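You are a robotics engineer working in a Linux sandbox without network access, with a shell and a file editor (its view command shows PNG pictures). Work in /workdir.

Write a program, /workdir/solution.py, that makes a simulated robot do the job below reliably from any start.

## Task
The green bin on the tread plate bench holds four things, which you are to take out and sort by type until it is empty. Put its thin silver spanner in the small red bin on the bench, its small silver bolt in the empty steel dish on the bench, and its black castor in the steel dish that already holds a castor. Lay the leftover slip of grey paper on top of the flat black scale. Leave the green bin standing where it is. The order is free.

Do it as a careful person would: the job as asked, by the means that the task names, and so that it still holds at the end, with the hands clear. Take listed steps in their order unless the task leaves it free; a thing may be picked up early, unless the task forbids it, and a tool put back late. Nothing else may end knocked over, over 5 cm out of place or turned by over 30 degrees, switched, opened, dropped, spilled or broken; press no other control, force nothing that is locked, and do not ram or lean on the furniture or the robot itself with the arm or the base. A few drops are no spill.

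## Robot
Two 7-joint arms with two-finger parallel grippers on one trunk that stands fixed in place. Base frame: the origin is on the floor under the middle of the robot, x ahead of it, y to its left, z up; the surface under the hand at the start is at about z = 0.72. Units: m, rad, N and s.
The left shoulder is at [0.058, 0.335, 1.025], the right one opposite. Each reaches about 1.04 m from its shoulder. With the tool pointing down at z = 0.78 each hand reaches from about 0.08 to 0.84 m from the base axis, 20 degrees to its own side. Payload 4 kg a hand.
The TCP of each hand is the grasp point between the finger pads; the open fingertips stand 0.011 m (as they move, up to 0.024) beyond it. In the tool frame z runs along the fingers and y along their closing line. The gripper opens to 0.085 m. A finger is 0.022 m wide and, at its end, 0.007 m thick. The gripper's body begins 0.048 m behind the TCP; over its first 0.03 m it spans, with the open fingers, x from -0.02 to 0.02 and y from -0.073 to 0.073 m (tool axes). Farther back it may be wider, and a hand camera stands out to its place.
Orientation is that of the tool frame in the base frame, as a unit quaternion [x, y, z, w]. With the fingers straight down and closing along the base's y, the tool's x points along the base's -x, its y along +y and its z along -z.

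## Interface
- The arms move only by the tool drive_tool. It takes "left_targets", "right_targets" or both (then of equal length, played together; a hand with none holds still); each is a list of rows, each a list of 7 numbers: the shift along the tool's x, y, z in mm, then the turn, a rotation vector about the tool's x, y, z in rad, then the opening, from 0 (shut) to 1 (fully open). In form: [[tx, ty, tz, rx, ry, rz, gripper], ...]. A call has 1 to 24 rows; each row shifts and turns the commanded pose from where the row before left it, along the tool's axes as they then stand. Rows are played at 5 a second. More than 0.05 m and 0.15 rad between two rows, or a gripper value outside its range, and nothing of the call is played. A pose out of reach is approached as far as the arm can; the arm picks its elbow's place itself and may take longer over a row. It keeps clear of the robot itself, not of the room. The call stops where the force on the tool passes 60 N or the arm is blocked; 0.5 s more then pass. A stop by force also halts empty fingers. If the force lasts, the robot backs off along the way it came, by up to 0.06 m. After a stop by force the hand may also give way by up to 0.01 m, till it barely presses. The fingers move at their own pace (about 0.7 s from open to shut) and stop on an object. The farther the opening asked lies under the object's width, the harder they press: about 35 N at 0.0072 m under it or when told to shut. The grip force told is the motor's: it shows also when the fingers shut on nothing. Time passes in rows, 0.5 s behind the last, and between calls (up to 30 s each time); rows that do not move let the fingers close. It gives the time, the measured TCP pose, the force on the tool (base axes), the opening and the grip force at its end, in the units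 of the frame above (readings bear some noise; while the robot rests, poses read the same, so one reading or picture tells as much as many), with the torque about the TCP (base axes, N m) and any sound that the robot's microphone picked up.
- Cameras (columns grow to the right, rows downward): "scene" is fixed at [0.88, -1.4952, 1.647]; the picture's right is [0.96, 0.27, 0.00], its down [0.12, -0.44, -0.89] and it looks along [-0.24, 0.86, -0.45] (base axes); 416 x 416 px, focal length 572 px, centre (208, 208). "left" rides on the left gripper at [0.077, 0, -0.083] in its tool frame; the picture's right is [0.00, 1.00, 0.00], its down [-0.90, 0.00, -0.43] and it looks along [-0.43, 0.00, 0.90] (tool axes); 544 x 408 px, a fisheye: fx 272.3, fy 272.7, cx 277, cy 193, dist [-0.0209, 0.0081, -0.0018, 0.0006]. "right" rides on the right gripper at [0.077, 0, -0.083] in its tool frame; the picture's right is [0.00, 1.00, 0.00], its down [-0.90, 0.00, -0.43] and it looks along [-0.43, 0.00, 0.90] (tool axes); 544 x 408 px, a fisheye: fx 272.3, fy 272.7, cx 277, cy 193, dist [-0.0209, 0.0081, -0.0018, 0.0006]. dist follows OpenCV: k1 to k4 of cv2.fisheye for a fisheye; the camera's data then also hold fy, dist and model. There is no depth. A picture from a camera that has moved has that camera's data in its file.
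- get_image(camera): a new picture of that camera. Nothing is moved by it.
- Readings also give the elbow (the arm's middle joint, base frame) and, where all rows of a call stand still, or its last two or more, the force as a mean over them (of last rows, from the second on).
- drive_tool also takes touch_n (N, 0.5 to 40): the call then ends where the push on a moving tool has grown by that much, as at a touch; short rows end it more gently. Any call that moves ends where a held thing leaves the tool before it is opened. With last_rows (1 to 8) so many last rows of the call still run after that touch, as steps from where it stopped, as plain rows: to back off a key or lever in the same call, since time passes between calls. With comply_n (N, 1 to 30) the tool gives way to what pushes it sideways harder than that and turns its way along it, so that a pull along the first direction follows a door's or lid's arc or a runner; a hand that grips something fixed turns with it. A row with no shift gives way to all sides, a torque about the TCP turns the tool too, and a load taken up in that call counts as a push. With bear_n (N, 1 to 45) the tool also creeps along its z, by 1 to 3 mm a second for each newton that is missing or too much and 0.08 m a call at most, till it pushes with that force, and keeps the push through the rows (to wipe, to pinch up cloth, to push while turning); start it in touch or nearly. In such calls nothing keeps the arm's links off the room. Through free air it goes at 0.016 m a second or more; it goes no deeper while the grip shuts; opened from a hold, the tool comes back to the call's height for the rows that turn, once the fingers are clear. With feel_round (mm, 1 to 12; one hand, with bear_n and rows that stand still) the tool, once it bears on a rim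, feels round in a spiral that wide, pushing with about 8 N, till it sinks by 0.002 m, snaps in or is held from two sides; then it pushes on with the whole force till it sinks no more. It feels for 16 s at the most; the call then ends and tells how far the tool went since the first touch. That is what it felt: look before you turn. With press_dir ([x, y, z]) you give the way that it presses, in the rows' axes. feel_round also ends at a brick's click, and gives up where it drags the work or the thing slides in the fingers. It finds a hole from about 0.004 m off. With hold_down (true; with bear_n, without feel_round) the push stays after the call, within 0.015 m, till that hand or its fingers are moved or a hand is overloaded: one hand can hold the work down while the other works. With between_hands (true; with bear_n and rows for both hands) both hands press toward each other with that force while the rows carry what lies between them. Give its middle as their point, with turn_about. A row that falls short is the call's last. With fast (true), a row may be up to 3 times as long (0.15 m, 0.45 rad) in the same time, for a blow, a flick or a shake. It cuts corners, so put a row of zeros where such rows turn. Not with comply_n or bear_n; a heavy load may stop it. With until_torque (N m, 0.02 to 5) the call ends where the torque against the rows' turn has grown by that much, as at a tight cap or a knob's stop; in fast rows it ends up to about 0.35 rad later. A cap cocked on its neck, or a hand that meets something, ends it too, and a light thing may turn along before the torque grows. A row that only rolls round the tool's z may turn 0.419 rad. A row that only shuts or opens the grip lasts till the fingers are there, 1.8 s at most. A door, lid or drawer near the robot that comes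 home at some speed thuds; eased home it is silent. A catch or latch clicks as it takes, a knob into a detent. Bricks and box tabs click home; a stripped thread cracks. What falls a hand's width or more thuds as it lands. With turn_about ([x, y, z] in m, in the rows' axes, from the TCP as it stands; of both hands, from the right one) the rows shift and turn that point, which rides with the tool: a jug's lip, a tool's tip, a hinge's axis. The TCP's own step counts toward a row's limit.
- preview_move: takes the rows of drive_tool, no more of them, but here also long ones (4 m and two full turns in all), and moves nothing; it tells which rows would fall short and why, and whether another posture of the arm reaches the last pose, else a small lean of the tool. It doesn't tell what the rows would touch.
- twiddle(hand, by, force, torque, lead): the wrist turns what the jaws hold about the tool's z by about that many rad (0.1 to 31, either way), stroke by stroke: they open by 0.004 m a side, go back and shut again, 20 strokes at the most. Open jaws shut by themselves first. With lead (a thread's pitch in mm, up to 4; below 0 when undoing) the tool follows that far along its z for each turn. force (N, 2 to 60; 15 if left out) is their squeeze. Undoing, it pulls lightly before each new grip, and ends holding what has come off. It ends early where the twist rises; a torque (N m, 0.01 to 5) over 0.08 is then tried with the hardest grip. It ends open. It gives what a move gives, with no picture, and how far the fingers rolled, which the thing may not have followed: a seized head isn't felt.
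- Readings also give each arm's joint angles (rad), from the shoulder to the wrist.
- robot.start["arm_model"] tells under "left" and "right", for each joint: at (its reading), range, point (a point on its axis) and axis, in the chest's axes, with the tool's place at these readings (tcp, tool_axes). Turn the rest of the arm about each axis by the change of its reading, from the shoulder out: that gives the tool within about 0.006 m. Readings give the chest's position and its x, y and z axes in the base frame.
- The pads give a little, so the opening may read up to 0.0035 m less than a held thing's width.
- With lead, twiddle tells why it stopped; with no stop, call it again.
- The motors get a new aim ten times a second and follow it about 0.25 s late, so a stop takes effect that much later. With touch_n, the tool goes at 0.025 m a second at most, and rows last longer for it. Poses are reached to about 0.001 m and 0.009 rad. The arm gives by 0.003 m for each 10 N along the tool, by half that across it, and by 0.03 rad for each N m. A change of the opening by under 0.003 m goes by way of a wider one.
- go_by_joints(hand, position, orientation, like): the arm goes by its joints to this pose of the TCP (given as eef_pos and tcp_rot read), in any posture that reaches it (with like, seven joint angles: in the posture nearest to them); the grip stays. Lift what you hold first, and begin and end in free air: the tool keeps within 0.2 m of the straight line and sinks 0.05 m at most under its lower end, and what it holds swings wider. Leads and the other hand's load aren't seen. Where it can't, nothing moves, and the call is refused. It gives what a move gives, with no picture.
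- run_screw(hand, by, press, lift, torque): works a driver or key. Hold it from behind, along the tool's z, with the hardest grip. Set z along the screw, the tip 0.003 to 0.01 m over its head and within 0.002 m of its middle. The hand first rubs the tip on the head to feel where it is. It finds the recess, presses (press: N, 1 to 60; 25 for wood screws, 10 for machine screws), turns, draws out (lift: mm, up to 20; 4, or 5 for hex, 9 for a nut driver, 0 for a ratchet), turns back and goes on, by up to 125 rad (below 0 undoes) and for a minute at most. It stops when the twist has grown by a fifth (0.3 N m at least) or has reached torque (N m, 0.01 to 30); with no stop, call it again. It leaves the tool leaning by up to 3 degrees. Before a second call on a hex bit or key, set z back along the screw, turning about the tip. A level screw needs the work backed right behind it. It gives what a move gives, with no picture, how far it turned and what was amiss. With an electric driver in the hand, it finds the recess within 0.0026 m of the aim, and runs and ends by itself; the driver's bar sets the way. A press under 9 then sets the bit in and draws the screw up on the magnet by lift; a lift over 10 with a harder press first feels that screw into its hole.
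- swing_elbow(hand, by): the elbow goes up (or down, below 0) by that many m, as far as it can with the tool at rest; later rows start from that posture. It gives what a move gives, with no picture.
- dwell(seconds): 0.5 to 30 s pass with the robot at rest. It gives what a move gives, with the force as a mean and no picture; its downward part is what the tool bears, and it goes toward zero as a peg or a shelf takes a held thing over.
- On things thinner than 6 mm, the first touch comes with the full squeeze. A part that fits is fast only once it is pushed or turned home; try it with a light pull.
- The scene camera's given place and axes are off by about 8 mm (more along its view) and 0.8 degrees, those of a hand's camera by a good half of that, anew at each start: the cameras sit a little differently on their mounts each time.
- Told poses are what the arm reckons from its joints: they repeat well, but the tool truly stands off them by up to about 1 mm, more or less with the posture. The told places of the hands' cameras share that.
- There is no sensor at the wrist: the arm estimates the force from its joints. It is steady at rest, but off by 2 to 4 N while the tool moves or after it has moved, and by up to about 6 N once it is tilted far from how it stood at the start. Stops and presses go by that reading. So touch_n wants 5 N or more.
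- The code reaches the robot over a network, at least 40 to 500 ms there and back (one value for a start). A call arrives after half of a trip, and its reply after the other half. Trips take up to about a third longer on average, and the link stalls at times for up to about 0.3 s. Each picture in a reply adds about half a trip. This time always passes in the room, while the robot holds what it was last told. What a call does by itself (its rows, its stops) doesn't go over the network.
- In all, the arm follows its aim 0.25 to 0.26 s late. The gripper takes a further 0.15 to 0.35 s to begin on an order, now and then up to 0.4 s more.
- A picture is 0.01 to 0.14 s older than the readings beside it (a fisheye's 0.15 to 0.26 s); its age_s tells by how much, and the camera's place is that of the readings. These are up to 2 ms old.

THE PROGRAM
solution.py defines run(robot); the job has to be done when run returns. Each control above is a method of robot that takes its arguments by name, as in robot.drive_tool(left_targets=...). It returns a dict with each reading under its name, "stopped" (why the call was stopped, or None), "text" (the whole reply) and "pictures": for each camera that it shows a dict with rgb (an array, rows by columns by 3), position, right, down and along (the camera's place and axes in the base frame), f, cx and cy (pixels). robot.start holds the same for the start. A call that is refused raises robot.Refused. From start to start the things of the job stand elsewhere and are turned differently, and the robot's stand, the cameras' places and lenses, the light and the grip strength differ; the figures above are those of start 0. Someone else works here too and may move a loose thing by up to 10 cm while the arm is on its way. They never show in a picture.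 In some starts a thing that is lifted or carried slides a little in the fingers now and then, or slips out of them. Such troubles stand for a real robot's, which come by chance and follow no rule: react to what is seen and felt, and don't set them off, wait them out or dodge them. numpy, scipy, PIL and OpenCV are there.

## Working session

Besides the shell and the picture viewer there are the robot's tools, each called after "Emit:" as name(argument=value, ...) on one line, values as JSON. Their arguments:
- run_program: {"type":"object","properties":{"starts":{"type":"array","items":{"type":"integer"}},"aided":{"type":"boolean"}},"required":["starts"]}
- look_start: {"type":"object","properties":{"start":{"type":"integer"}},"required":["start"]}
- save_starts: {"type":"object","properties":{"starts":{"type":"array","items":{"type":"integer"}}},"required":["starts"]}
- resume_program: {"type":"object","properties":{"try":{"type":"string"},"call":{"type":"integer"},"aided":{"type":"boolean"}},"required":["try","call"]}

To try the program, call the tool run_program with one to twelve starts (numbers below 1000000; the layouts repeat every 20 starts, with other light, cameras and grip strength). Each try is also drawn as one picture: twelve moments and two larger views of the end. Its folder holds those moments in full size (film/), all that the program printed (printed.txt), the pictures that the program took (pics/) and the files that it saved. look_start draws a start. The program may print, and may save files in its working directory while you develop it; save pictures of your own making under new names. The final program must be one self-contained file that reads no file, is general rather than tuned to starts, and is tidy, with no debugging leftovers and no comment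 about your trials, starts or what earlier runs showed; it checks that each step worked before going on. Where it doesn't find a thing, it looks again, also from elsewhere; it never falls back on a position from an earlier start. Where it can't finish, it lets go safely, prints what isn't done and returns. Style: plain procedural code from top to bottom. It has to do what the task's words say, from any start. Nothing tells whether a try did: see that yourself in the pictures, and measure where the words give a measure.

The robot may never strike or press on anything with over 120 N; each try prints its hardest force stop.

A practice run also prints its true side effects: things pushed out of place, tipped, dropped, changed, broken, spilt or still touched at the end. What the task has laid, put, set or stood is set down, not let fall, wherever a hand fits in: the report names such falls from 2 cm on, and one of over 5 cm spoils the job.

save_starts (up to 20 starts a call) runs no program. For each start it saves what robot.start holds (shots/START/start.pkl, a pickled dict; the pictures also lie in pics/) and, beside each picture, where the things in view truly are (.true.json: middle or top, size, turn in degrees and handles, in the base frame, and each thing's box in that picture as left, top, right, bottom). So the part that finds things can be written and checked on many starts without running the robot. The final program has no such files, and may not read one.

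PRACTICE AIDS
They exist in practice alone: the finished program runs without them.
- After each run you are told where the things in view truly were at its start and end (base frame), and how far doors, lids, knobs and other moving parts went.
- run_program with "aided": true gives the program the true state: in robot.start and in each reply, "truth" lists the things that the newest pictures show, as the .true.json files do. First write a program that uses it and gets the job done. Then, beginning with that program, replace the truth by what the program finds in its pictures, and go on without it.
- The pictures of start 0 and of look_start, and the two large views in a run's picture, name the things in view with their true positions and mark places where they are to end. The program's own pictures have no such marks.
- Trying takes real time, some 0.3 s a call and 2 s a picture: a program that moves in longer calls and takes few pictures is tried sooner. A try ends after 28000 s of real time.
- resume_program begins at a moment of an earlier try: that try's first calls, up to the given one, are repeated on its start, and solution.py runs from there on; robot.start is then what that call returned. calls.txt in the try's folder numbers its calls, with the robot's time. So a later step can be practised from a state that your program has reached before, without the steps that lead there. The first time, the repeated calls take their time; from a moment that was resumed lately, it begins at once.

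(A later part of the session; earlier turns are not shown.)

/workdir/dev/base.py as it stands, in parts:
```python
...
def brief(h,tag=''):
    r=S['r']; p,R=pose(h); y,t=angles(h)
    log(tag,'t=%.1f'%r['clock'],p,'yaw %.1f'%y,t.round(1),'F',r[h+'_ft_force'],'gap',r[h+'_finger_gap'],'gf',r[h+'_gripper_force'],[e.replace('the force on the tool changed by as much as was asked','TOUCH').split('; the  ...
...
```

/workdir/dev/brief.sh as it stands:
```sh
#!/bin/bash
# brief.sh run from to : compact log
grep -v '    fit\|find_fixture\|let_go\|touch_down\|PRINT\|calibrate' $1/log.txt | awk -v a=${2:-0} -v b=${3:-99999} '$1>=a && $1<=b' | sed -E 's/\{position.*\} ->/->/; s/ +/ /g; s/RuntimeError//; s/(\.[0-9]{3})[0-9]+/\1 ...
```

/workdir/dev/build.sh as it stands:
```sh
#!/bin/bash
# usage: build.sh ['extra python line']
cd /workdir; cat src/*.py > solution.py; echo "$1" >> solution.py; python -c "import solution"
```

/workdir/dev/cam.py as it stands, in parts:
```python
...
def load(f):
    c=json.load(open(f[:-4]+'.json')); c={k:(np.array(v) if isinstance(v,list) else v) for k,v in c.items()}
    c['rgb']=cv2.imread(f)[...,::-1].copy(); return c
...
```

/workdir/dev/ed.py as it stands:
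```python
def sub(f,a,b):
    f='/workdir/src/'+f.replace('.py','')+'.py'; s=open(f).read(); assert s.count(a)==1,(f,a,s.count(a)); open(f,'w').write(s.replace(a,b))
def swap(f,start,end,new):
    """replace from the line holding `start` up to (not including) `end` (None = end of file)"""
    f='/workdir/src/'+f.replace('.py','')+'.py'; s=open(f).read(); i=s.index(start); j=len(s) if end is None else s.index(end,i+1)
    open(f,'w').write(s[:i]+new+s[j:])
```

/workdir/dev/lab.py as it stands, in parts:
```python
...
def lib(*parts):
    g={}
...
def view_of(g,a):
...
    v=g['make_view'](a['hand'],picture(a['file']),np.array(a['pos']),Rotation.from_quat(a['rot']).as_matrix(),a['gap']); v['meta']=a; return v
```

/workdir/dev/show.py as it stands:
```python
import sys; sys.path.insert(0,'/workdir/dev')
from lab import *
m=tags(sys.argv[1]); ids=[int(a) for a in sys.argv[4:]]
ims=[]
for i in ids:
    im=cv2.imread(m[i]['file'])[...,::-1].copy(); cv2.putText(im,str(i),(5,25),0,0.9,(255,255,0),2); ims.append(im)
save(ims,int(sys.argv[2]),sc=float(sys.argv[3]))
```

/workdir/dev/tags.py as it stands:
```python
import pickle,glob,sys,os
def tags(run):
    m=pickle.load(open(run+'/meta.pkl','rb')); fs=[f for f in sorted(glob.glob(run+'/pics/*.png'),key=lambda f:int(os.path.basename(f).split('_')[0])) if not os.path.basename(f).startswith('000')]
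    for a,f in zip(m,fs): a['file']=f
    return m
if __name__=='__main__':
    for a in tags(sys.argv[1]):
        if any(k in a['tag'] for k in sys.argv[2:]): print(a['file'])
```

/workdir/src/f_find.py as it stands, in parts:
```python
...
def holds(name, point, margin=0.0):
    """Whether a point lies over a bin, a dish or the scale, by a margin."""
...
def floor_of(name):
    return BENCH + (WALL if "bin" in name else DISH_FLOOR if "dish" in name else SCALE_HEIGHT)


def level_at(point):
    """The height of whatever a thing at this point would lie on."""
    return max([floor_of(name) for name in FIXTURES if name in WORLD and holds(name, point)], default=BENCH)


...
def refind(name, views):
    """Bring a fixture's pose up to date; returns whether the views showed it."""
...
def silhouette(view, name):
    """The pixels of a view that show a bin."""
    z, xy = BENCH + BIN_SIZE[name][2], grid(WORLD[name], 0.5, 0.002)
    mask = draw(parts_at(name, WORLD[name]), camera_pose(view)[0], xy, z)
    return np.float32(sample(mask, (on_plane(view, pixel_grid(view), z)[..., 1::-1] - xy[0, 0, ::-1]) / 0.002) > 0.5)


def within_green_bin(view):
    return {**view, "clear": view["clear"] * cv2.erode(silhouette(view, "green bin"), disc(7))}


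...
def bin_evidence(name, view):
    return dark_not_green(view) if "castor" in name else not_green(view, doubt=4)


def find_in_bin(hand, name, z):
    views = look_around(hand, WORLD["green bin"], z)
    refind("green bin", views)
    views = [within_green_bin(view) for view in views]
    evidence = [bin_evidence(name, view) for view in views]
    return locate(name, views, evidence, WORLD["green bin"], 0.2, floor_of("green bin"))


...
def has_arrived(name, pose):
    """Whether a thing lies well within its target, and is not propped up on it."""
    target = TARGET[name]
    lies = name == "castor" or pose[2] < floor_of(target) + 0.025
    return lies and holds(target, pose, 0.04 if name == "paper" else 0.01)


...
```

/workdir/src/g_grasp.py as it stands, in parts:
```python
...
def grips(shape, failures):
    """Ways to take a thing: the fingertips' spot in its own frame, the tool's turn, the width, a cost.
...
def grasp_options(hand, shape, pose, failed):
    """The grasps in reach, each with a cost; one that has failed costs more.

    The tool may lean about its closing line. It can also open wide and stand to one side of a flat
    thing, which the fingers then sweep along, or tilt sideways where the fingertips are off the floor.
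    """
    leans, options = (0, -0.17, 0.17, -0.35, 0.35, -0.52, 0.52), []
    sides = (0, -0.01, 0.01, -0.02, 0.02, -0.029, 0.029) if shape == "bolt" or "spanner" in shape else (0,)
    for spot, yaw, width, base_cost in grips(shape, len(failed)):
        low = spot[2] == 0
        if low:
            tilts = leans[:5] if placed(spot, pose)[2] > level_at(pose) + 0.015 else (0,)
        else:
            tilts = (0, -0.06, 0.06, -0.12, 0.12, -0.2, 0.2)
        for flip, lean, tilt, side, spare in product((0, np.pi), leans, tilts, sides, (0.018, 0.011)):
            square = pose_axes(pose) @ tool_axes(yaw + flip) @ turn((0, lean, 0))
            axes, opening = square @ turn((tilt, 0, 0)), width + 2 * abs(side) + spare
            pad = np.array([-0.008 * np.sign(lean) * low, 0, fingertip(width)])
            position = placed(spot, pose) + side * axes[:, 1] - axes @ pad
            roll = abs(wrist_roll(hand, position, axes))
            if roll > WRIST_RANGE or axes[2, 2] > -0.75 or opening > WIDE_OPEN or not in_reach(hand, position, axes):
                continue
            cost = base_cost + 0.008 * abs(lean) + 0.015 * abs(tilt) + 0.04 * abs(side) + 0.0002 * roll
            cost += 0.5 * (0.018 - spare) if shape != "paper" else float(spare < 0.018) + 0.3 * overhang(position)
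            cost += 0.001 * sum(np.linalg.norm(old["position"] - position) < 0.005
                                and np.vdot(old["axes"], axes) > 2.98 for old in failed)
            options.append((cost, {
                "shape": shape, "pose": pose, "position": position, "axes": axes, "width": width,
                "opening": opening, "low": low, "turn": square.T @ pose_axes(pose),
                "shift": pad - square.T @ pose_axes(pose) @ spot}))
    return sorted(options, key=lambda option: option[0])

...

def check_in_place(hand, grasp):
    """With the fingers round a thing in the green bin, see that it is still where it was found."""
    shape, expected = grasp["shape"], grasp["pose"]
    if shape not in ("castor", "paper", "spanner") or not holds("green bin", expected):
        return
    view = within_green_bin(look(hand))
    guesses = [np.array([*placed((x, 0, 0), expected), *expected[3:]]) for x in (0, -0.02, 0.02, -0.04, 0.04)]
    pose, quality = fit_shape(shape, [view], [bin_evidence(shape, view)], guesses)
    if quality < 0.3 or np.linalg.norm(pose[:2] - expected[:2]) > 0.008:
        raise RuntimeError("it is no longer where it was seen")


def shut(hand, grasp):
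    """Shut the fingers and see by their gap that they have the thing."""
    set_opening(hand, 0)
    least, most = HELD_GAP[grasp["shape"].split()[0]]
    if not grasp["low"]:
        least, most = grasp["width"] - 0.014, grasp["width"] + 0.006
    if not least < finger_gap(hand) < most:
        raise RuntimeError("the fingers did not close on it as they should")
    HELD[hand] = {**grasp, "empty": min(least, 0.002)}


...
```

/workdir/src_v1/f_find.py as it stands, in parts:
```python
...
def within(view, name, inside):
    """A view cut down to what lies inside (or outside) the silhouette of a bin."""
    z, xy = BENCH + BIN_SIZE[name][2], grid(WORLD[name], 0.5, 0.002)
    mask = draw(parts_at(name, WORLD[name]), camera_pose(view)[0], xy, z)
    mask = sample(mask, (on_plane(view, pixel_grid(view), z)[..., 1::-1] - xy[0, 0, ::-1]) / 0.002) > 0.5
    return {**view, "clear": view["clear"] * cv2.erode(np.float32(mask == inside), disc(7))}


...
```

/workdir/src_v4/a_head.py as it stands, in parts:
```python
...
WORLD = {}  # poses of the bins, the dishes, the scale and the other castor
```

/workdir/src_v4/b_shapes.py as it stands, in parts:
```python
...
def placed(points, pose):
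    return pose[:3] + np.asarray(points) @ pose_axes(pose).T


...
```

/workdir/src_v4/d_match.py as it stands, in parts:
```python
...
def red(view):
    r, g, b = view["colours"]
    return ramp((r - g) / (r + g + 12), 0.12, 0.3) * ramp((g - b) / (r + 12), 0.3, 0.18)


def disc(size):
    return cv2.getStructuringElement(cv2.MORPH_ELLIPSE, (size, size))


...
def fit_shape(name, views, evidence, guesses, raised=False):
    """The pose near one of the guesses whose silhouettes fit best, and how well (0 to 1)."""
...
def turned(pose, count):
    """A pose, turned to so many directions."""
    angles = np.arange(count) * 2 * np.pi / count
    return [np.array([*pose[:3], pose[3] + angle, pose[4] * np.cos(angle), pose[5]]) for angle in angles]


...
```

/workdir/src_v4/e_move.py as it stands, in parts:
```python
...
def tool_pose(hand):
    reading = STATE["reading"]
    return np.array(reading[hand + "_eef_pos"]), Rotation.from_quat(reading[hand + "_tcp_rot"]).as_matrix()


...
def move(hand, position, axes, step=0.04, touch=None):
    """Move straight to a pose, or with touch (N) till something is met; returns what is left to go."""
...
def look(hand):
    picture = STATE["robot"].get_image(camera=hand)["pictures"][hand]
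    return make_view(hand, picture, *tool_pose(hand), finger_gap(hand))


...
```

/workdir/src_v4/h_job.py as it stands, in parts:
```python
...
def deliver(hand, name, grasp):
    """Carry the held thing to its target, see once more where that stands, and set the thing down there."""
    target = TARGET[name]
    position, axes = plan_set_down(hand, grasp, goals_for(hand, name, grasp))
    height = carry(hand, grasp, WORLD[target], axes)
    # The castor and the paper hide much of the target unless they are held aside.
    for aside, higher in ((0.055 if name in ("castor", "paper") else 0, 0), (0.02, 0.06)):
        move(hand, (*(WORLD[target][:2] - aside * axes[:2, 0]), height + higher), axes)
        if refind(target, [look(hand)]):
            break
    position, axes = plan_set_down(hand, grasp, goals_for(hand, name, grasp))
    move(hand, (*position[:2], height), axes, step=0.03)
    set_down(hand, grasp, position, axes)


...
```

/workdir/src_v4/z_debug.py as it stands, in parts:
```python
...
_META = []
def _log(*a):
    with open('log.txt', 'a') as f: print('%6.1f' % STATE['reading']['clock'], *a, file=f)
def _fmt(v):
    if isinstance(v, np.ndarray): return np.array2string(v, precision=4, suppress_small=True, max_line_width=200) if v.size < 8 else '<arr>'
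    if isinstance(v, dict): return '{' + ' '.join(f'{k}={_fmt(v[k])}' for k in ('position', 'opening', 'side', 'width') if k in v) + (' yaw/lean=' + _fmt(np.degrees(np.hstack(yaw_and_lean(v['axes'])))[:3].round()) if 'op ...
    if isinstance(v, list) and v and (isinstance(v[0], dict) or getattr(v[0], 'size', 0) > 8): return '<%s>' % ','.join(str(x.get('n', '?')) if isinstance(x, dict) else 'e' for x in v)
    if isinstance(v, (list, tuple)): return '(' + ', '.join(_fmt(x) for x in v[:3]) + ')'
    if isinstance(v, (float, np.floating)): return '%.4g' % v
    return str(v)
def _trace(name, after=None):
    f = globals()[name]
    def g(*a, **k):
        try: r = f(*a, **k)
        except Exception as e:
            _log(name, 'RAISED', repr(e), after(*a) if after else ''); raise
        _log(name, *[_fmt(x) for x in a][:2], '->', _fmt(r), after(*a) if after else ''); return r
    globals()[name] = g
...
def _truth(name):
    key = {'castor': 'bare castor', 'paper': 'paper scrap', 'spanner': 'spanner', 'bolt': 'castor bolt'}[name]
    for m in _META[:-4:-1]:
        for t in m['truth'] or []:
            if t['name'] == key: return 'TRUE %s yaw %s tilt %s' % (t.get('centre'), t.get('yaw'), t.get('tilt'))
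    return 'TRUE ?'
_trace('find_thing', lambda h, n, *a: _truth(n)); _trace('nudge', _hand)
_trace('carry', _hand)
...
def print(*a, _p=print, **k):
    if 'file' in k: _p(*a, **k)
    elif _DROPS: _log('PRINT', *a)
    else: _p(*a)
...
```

```bash
cd /workdir; python - <<'E'
import pickle
M=pickle.load(open('runs/024_start721/meta.pkl','rb'))
for i,m in enumerate(M):
    if i>=55: print(i,round(m['clock']),m['tag'][:34],end=' | ')
E
```

```text
55 395 look_around/find_in_bin/find_thing | 56 398 look_around/find_in_bin/find_thing | 57 402 look_around/find_in_bin/find_thing | 58 417 check_in_place/take/sort_out | 59 441 look_around/find_by_change/find_th | 60 445 look_around/find_by_change/find_th | 61 449 look_around/find_by_change/find_th | 62 488 look_around/find_by_change/find_th | 63 491 look_around/find_by_change/find_th | 64 495 look_around/find_by_change/find_th | 65 505 look_around/find_by_change/find_th | 66 509 look_around/find_by_change/find_th | 67 513 look_around/find_by_change/find_th | 68 521 look_around/find_by_change/find_th | 69 525 look_around/find_by_change/find_th | 70 529 look_around/find_by_change/find_th | 71 571 look_around/find_by_change/find_th | 72 575 look_around/find_by_change/find_th | 73 579 look_around/find_by_change/find_th | 74 608 deliver/deliver/sort_out | 75 628 look_around/find_by_change/find_th | 76 631 look_around/find_by_change/find_th | 77 635 look_around/find_by_change/find_th | 78 646 look_around/take_references/sort_o | 79 650 look_around/take_references/sort_o | 80 653 look_around/take_references/sort_o | 81 660 look_around/take_references/sort_o | 82 664 look_around/take_references/sort_o | 83 668 look_around/take_references/sort_o | 84 674 look_around/find_in_bin/find_thing | 85 678 look_around/find_in_bin/find_thing |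 86 682 look_around/find_in_bin/find_thing | 87 708 deliver/deliver/sort_out | 88 727 look_around/find_by_change/find_th | 89 731 look_around/find_by_change/find_th | 90 735 look_around/find_by_change/find_th | 
```

```bash
cd /workdir
python dev/show.py runs/024_start721 3 0.8 60 69 72 74 75 76
```

```text
(no output)
```

View /workdir/dev/s.png

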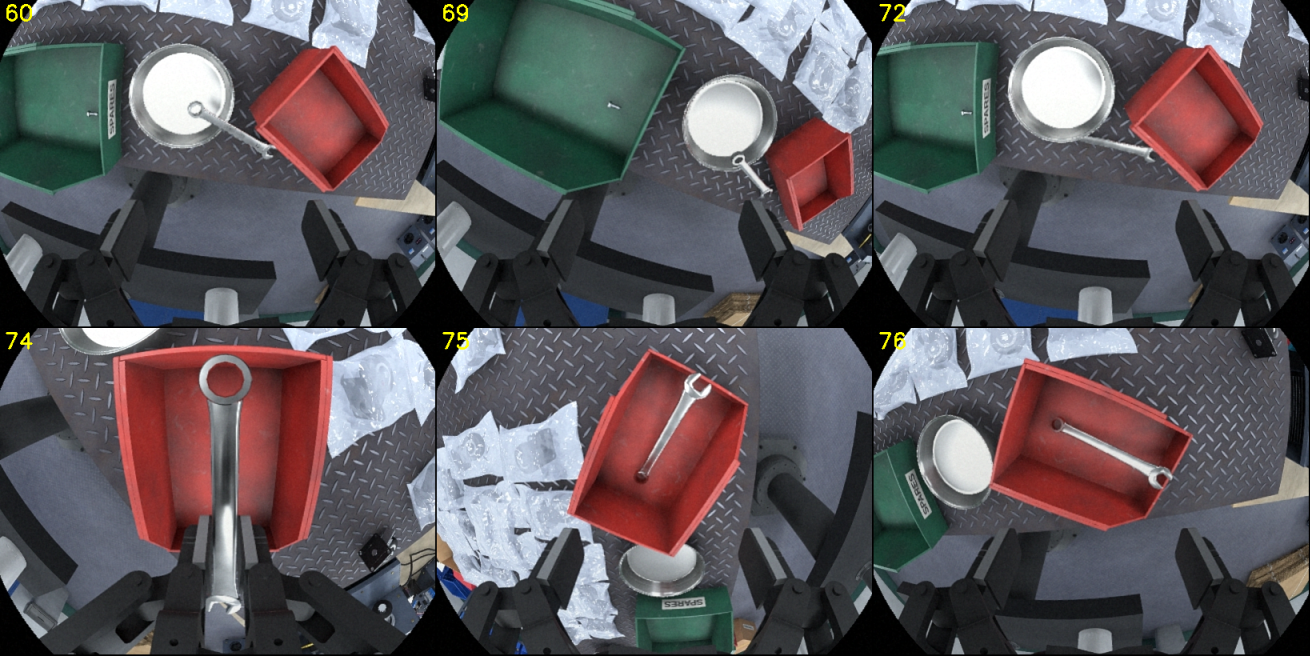

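```bash
cd /workdir; python - <<'E'
import sys; sys.path.insert(0,'dev')
from ed import *
sub('f_find','''def within_green_bin(view):
    return {**view, "clear": view["clear"] * cv2.erode(silhouette(view, "green bin"), disc(7))}
''','''def within(name, view):
    """A view in which only the pixels of a bin count."""
    return {**view, "clear": view["clear"] * cv2.erode(silhouette(view, name), disc(7))}
''')
sub('f_find','views = [within_green_bin(view) for view in views]','views = [within("green bin", view) for view in views]')
sub('f_find','pose[2] < floor_of(target) + 0.025','pose[2] < floor_of(target) + (0.014 if name == "spanner" else 0.025)')
swap('g_grasp','def check_in_place','def shut(','''def slid(pose, lengths):
    """A pose, slid by each of some lengths along its own x."""
    return [np.array([*placed((x, 0, 0), pose), *pose[3:]]) for x in lengths]


def check_in_place(hand, grasp):
    """With the fingers round a thing in the green bin, see that it is still where it was found."""
    shape, expected = grasp["shape"], grasp["pose"]
    if shape not in ("castor", "paper", "spanner") or not holds("green bin", expected):
        return
    view = within("green bin", look(hand))
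    pose, quality = fit_shape(shape, [view], [bin_evidence(shape, view)], slid(expected, (0, -0.02, 0.02, -0.04, 0.04)))
    if quality < 0.3 or np.linalg.norm(pose[:2] - expected[:2]) > 0.008:
        raise RuntimeError("it is no longer where it was seen")


def measure_spanner(hand, grasp, view):
    """See against the red bin how far along the spanner is really held; it has little room there."""
    position, axes = tool_pose(hand)
    along = axes @ grasp["turn"][:, 0]
    expected = np.array([*position + axes @ grasp["shift"], np.arctan2(along[1], along[0]), -np.arcsin(along[2]), 0])
    guesses = [pose for guess in slid(expected, (0, -0.02, 0.02)) for pose in turned(guess, 2)]
    pose, quality = fit_shape(grasp["shape"], [within("red bin", view)], [1 - red(view)], guesses)
    if quality > 0.45:
        grasp["shift"] += grasp["turn"][:, 0] * ((pose - expected)[:3] @ along)


''')
sub('h_job','''    # The castor and the paper hide much of the target unless they are held aside.
    for aside, higher in ((0.055 if name in ("castor", "paper") else 0, 0), (0.02, 0.06)):
        move(hand, (*(WORLD[target][:2] - aside * axes[:2, 0]), height + higher), axes)
        if refind(target, [look(hand)]):
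            break
''','''    for aside, higher in ((ASIDE[name], 0), (0.02, 0.06)):
        move(hand, (*(WORLD[target][:2] - aside * axes[:2, 0]), height + higher), axes)
        view = look(hand)
        if refind(target, [view]):
            break
    if name == "spanner":
        measure_spanner(hand, grasp, view)
''')
sub('a_head','''SAG = {''','''ASIDE = {"castor": 0.055, "paper": 0.055, "spanner": 0.025, "bolt": 0}  # off its target, for the camera to see that
SAG = {''')
sub('g_grasp','''        low = spot[2] == 0
        if low:
            tilts = leans[:5] if placed(spot, pose)[2] > level_at(pose) + 0.015 else (0,)
        else:
            tilts = (0, -0.06, 0.06, -0.12, 0.12, -0.2, 0.2)
''','''        low = spot[2] == 0
        tilts = (0, -0.06, 0.06, -0.12, 0.12, -0.2, 0.2) if not low else leans[:5] if propped else (0,)
''')
sub('g_grasp','''    for spot, yaw, width, base_cost in grips(shape, len(failed)):
''','''    propped = pose[2] > level_at(pose) + 0.012
    for spot, yaw, width, base_cost in grips(shape, len(failed)):
''')
sub('g_grasp','''            cost = base_cost + 0.008 * abs(lean) + 0.015 * abs(tilt) + 0.04 * abs(side) + 0.0002 * roll
''','''            cost = base_cost + 0.008 * abs(lean) + 0.015 * abs(tilt) + 0.0002 * roll
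            cost += (0.2 if propped else 0.04) * abs(side)
''')
sub('z_debug',"_trace('find_thing', lambda h, n, *a: _truth(n))","""_SEEN = {}
def _moved():
    out = ''
    for m in _META[-3:]:
        for t in m['truth'] or []:
            if 'bin' in t['name'] or 'dish' in t['name'] or t['name'] == 'kitchen scale':
                key = t['name'].split()[1] + str(t['centre'][1] > 0)[0]; now = np.array([*t['centre'][:2], t['yaw']]); old = _SEEN.setdefault(key, now)
                d = now - old; d[2] = (d[2] + 180) % 360 - 180
                if np.hypot(*d[:2]) > 0.003 or abs(d[2]) > 2.5: out += ' MOVED %s %.0fmm %.0fdeg' % (key, 1000 * np.hypot(*d[:2]), d[2]); _SEEN[key] = now
    return out
_ms = measure_spanner
def measure_spanner(hand, grasp, view):
    before = grasp['shift'].copy(); _ms(hand, grasp, view); p, ax = tool_pose(hand)
    _log('measure', _fmt((grasp['shift'] - before) * 1000), 'now', _fmt(p + ax @ grasp['shift']), _truth('spanner'))
_trace('find_thing', lambda h, n, *a: _truth(n) + _moved())""")
E
dev/build.sh; awk 'length>120{print FILENAME": "FNR": "length}' src/[a-h]*.py; cat dev/lab.py | head -50
```

```text
import sys,json,pickle,glob,os,numpy as np,cv2
sys.path.insert(0,'/workdir/dev')
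from tags import tags
def lib(*parts):
    g={}
    exec(''.join(open(f).read() for f in sorted(glob.glob('/workdir/'+os.environ.get('SRC','src')+'/*.py')) if not parts or os.path.basename(f)[0] in parts),g); return g
def picture(f):
    c=json.load(open(f[:-4]+'.json')); c['rgb']=cv2.imread(f)[...,::-1].copy(); return c
def save(ims,cols,out='/workdir/dev/s.png',sc=1):
    ims=[np.uint8(np.clip(i if i.ndim==3 else np.dstack([i]*3),0,255)) for i in ims]
    h=max(i.shape[0] for i in ims); w=max(i.shape[1] for i in ims)
    ims=[cv2.copyMakeBorder(i,0,h-i.shape[0]+2,0,w-i.shape[1]+2,0) for i in ims]
    while len(ims)%cols: ims.append(ims[0]*0)
    im=np.vstack([np.hstack(ims[i:i+cols]) for i in range(0,len(ims),cols)])
    cv2.imwrite(out,cv2.resize(im,None,fx=sc,fy=sc,interpolation=cv2.INTER_AREA if sc<1 else cv2.INTER_CUBIC)[...,::-1])
STARTS=(1,2,3,4,5,6,7,9,10,11,17,19)
from scipy.spatial.transform import Rotation
def view_of(g,a):
    if 'BALANCE' in g: g['BALANCE'][a['hand']]=g['balance'](picture(os.path.dirname(a['file'])+'/000_%s.png'%a['hand']))
    v=g['make_view'](a['hand'],picture(a['file']),np.array(a['pos']),Rotation.from_quat(a['rot']).as_matrix(),a['gap']); v['meta']=a; return v
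```

```bash
cd /workdir; cat > dev/t12.py <<'E'
# in-hand spanner measure, offline
import sys; sys.path.insert(0,'/workdir/dev')
from lab import *
import time
g=lib(*'abcdefgh')
for r in sys.argv[1:]:
    for a in tags(r):
        if a['tag'].startswith('deliver') and a['hand']=='right' and 0.0125<a['gap']<0.015:
            g['MOUNT'].update(a['mount']); g['WORLD'].update(a['world']); v=view_of(g,a)
            p,ax=np.array(a['pos']),Rotation.from_quat(a['rot']).as_matrix()
            g['tool_pose']=lambda h:(p,ax)
            yaw=g['yaw_and_lean'](ax)[0]; T=ax.T@g['pose_axes']([0,0,0,yaw,0])
            gr={'shape':'spanner','turn':T,'shift':np.array([0,0,.025])}
            fs=g['fit_shape']; q=[]
            def f(*x,**k): res=fs(*x,**k); q.append(res[1]); return res
            g['fit_shape']=f; t=time.time(); g['measure_spanner']('right',gr,v); g['fit_shape']=fs
            tr=[x['centre'] for x in a['truth'] or [] if x['name']=='spanner']
            print(r[5:],'z %.3f q %.2f'%(p[2],q[0]),'along %.1f'%(1000*gr['shift']@T[:,0]),'true %.1f'%(1000*(tr[0]-p)@(ax@T[:,0])) if tr else '','%.1fs'%(time.time()-t))
E
python dev/t12.py runs/024_start7{12,16,17,19,21} runs/023_* runs/013_start{20,28,31,35,38}
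```

```text
024_start712 z 0.916 q 0.75 along -1.8  0.1s
024_start716 z 0.935 q 0.40 along -12.3  0.1s
024_start717 z 0.890 q 0.71 along -2.7  0.1s
024_start719 z 0.895 q 0.73 along -11.0  0.1s
024_start721 z 0.877 q 0.79 along -3.2  0.1s
023_start80 z 0.877 q 0.68 along 7.3 true 8.2 0.1s
023_start99 z 0.897 q 0.46 along 9.1 true 12.1 0.1s
013_start20 z 0.922 q 0.76 along -1.8 true -0.5 0.1s
013_start28 z 0.921 q 0.73 along -2.1 true -2.8 0.1s
013_start31 z 0.921 q 0.78 along 0.6 true 0.2 0.1s
013_start35 z 0.919 q 0.77 along -2.2 true -2.6 0.1s
013_start38 z 0.920 q 0.79 along -2.2 true -0.9 0.1s
```

```bash
cd /workdir; dev/build.sh "_DROPS.update(spanner=5); ATTEMPTS = 16"; cat > dev/drops.sh <<'E'
#!/bin/bash
for r in "$@"; do echo "== $r"; dev/brief.sh $r | awk '/sort_out paper/{on=1;next} /sort_out spanner/{on=0} on' | grep -v "locate\|carry\|deliver\|take ->\|EVENT" | sed -E 's/find_thing spanner -> //; s/, spanner, / /; s/plan_grasp spanner/ G/; s/ gap.*//; s/DROPPED spanner tcp/DROP/; s/TRUE/T/; s/0\.([0-9])/.\1/g; s/\[ /[/g; s/ 0\. \]/]/' | cut -c1-150; done
E
chmod +x dev/drops.sh
```

```text
(no output)
```

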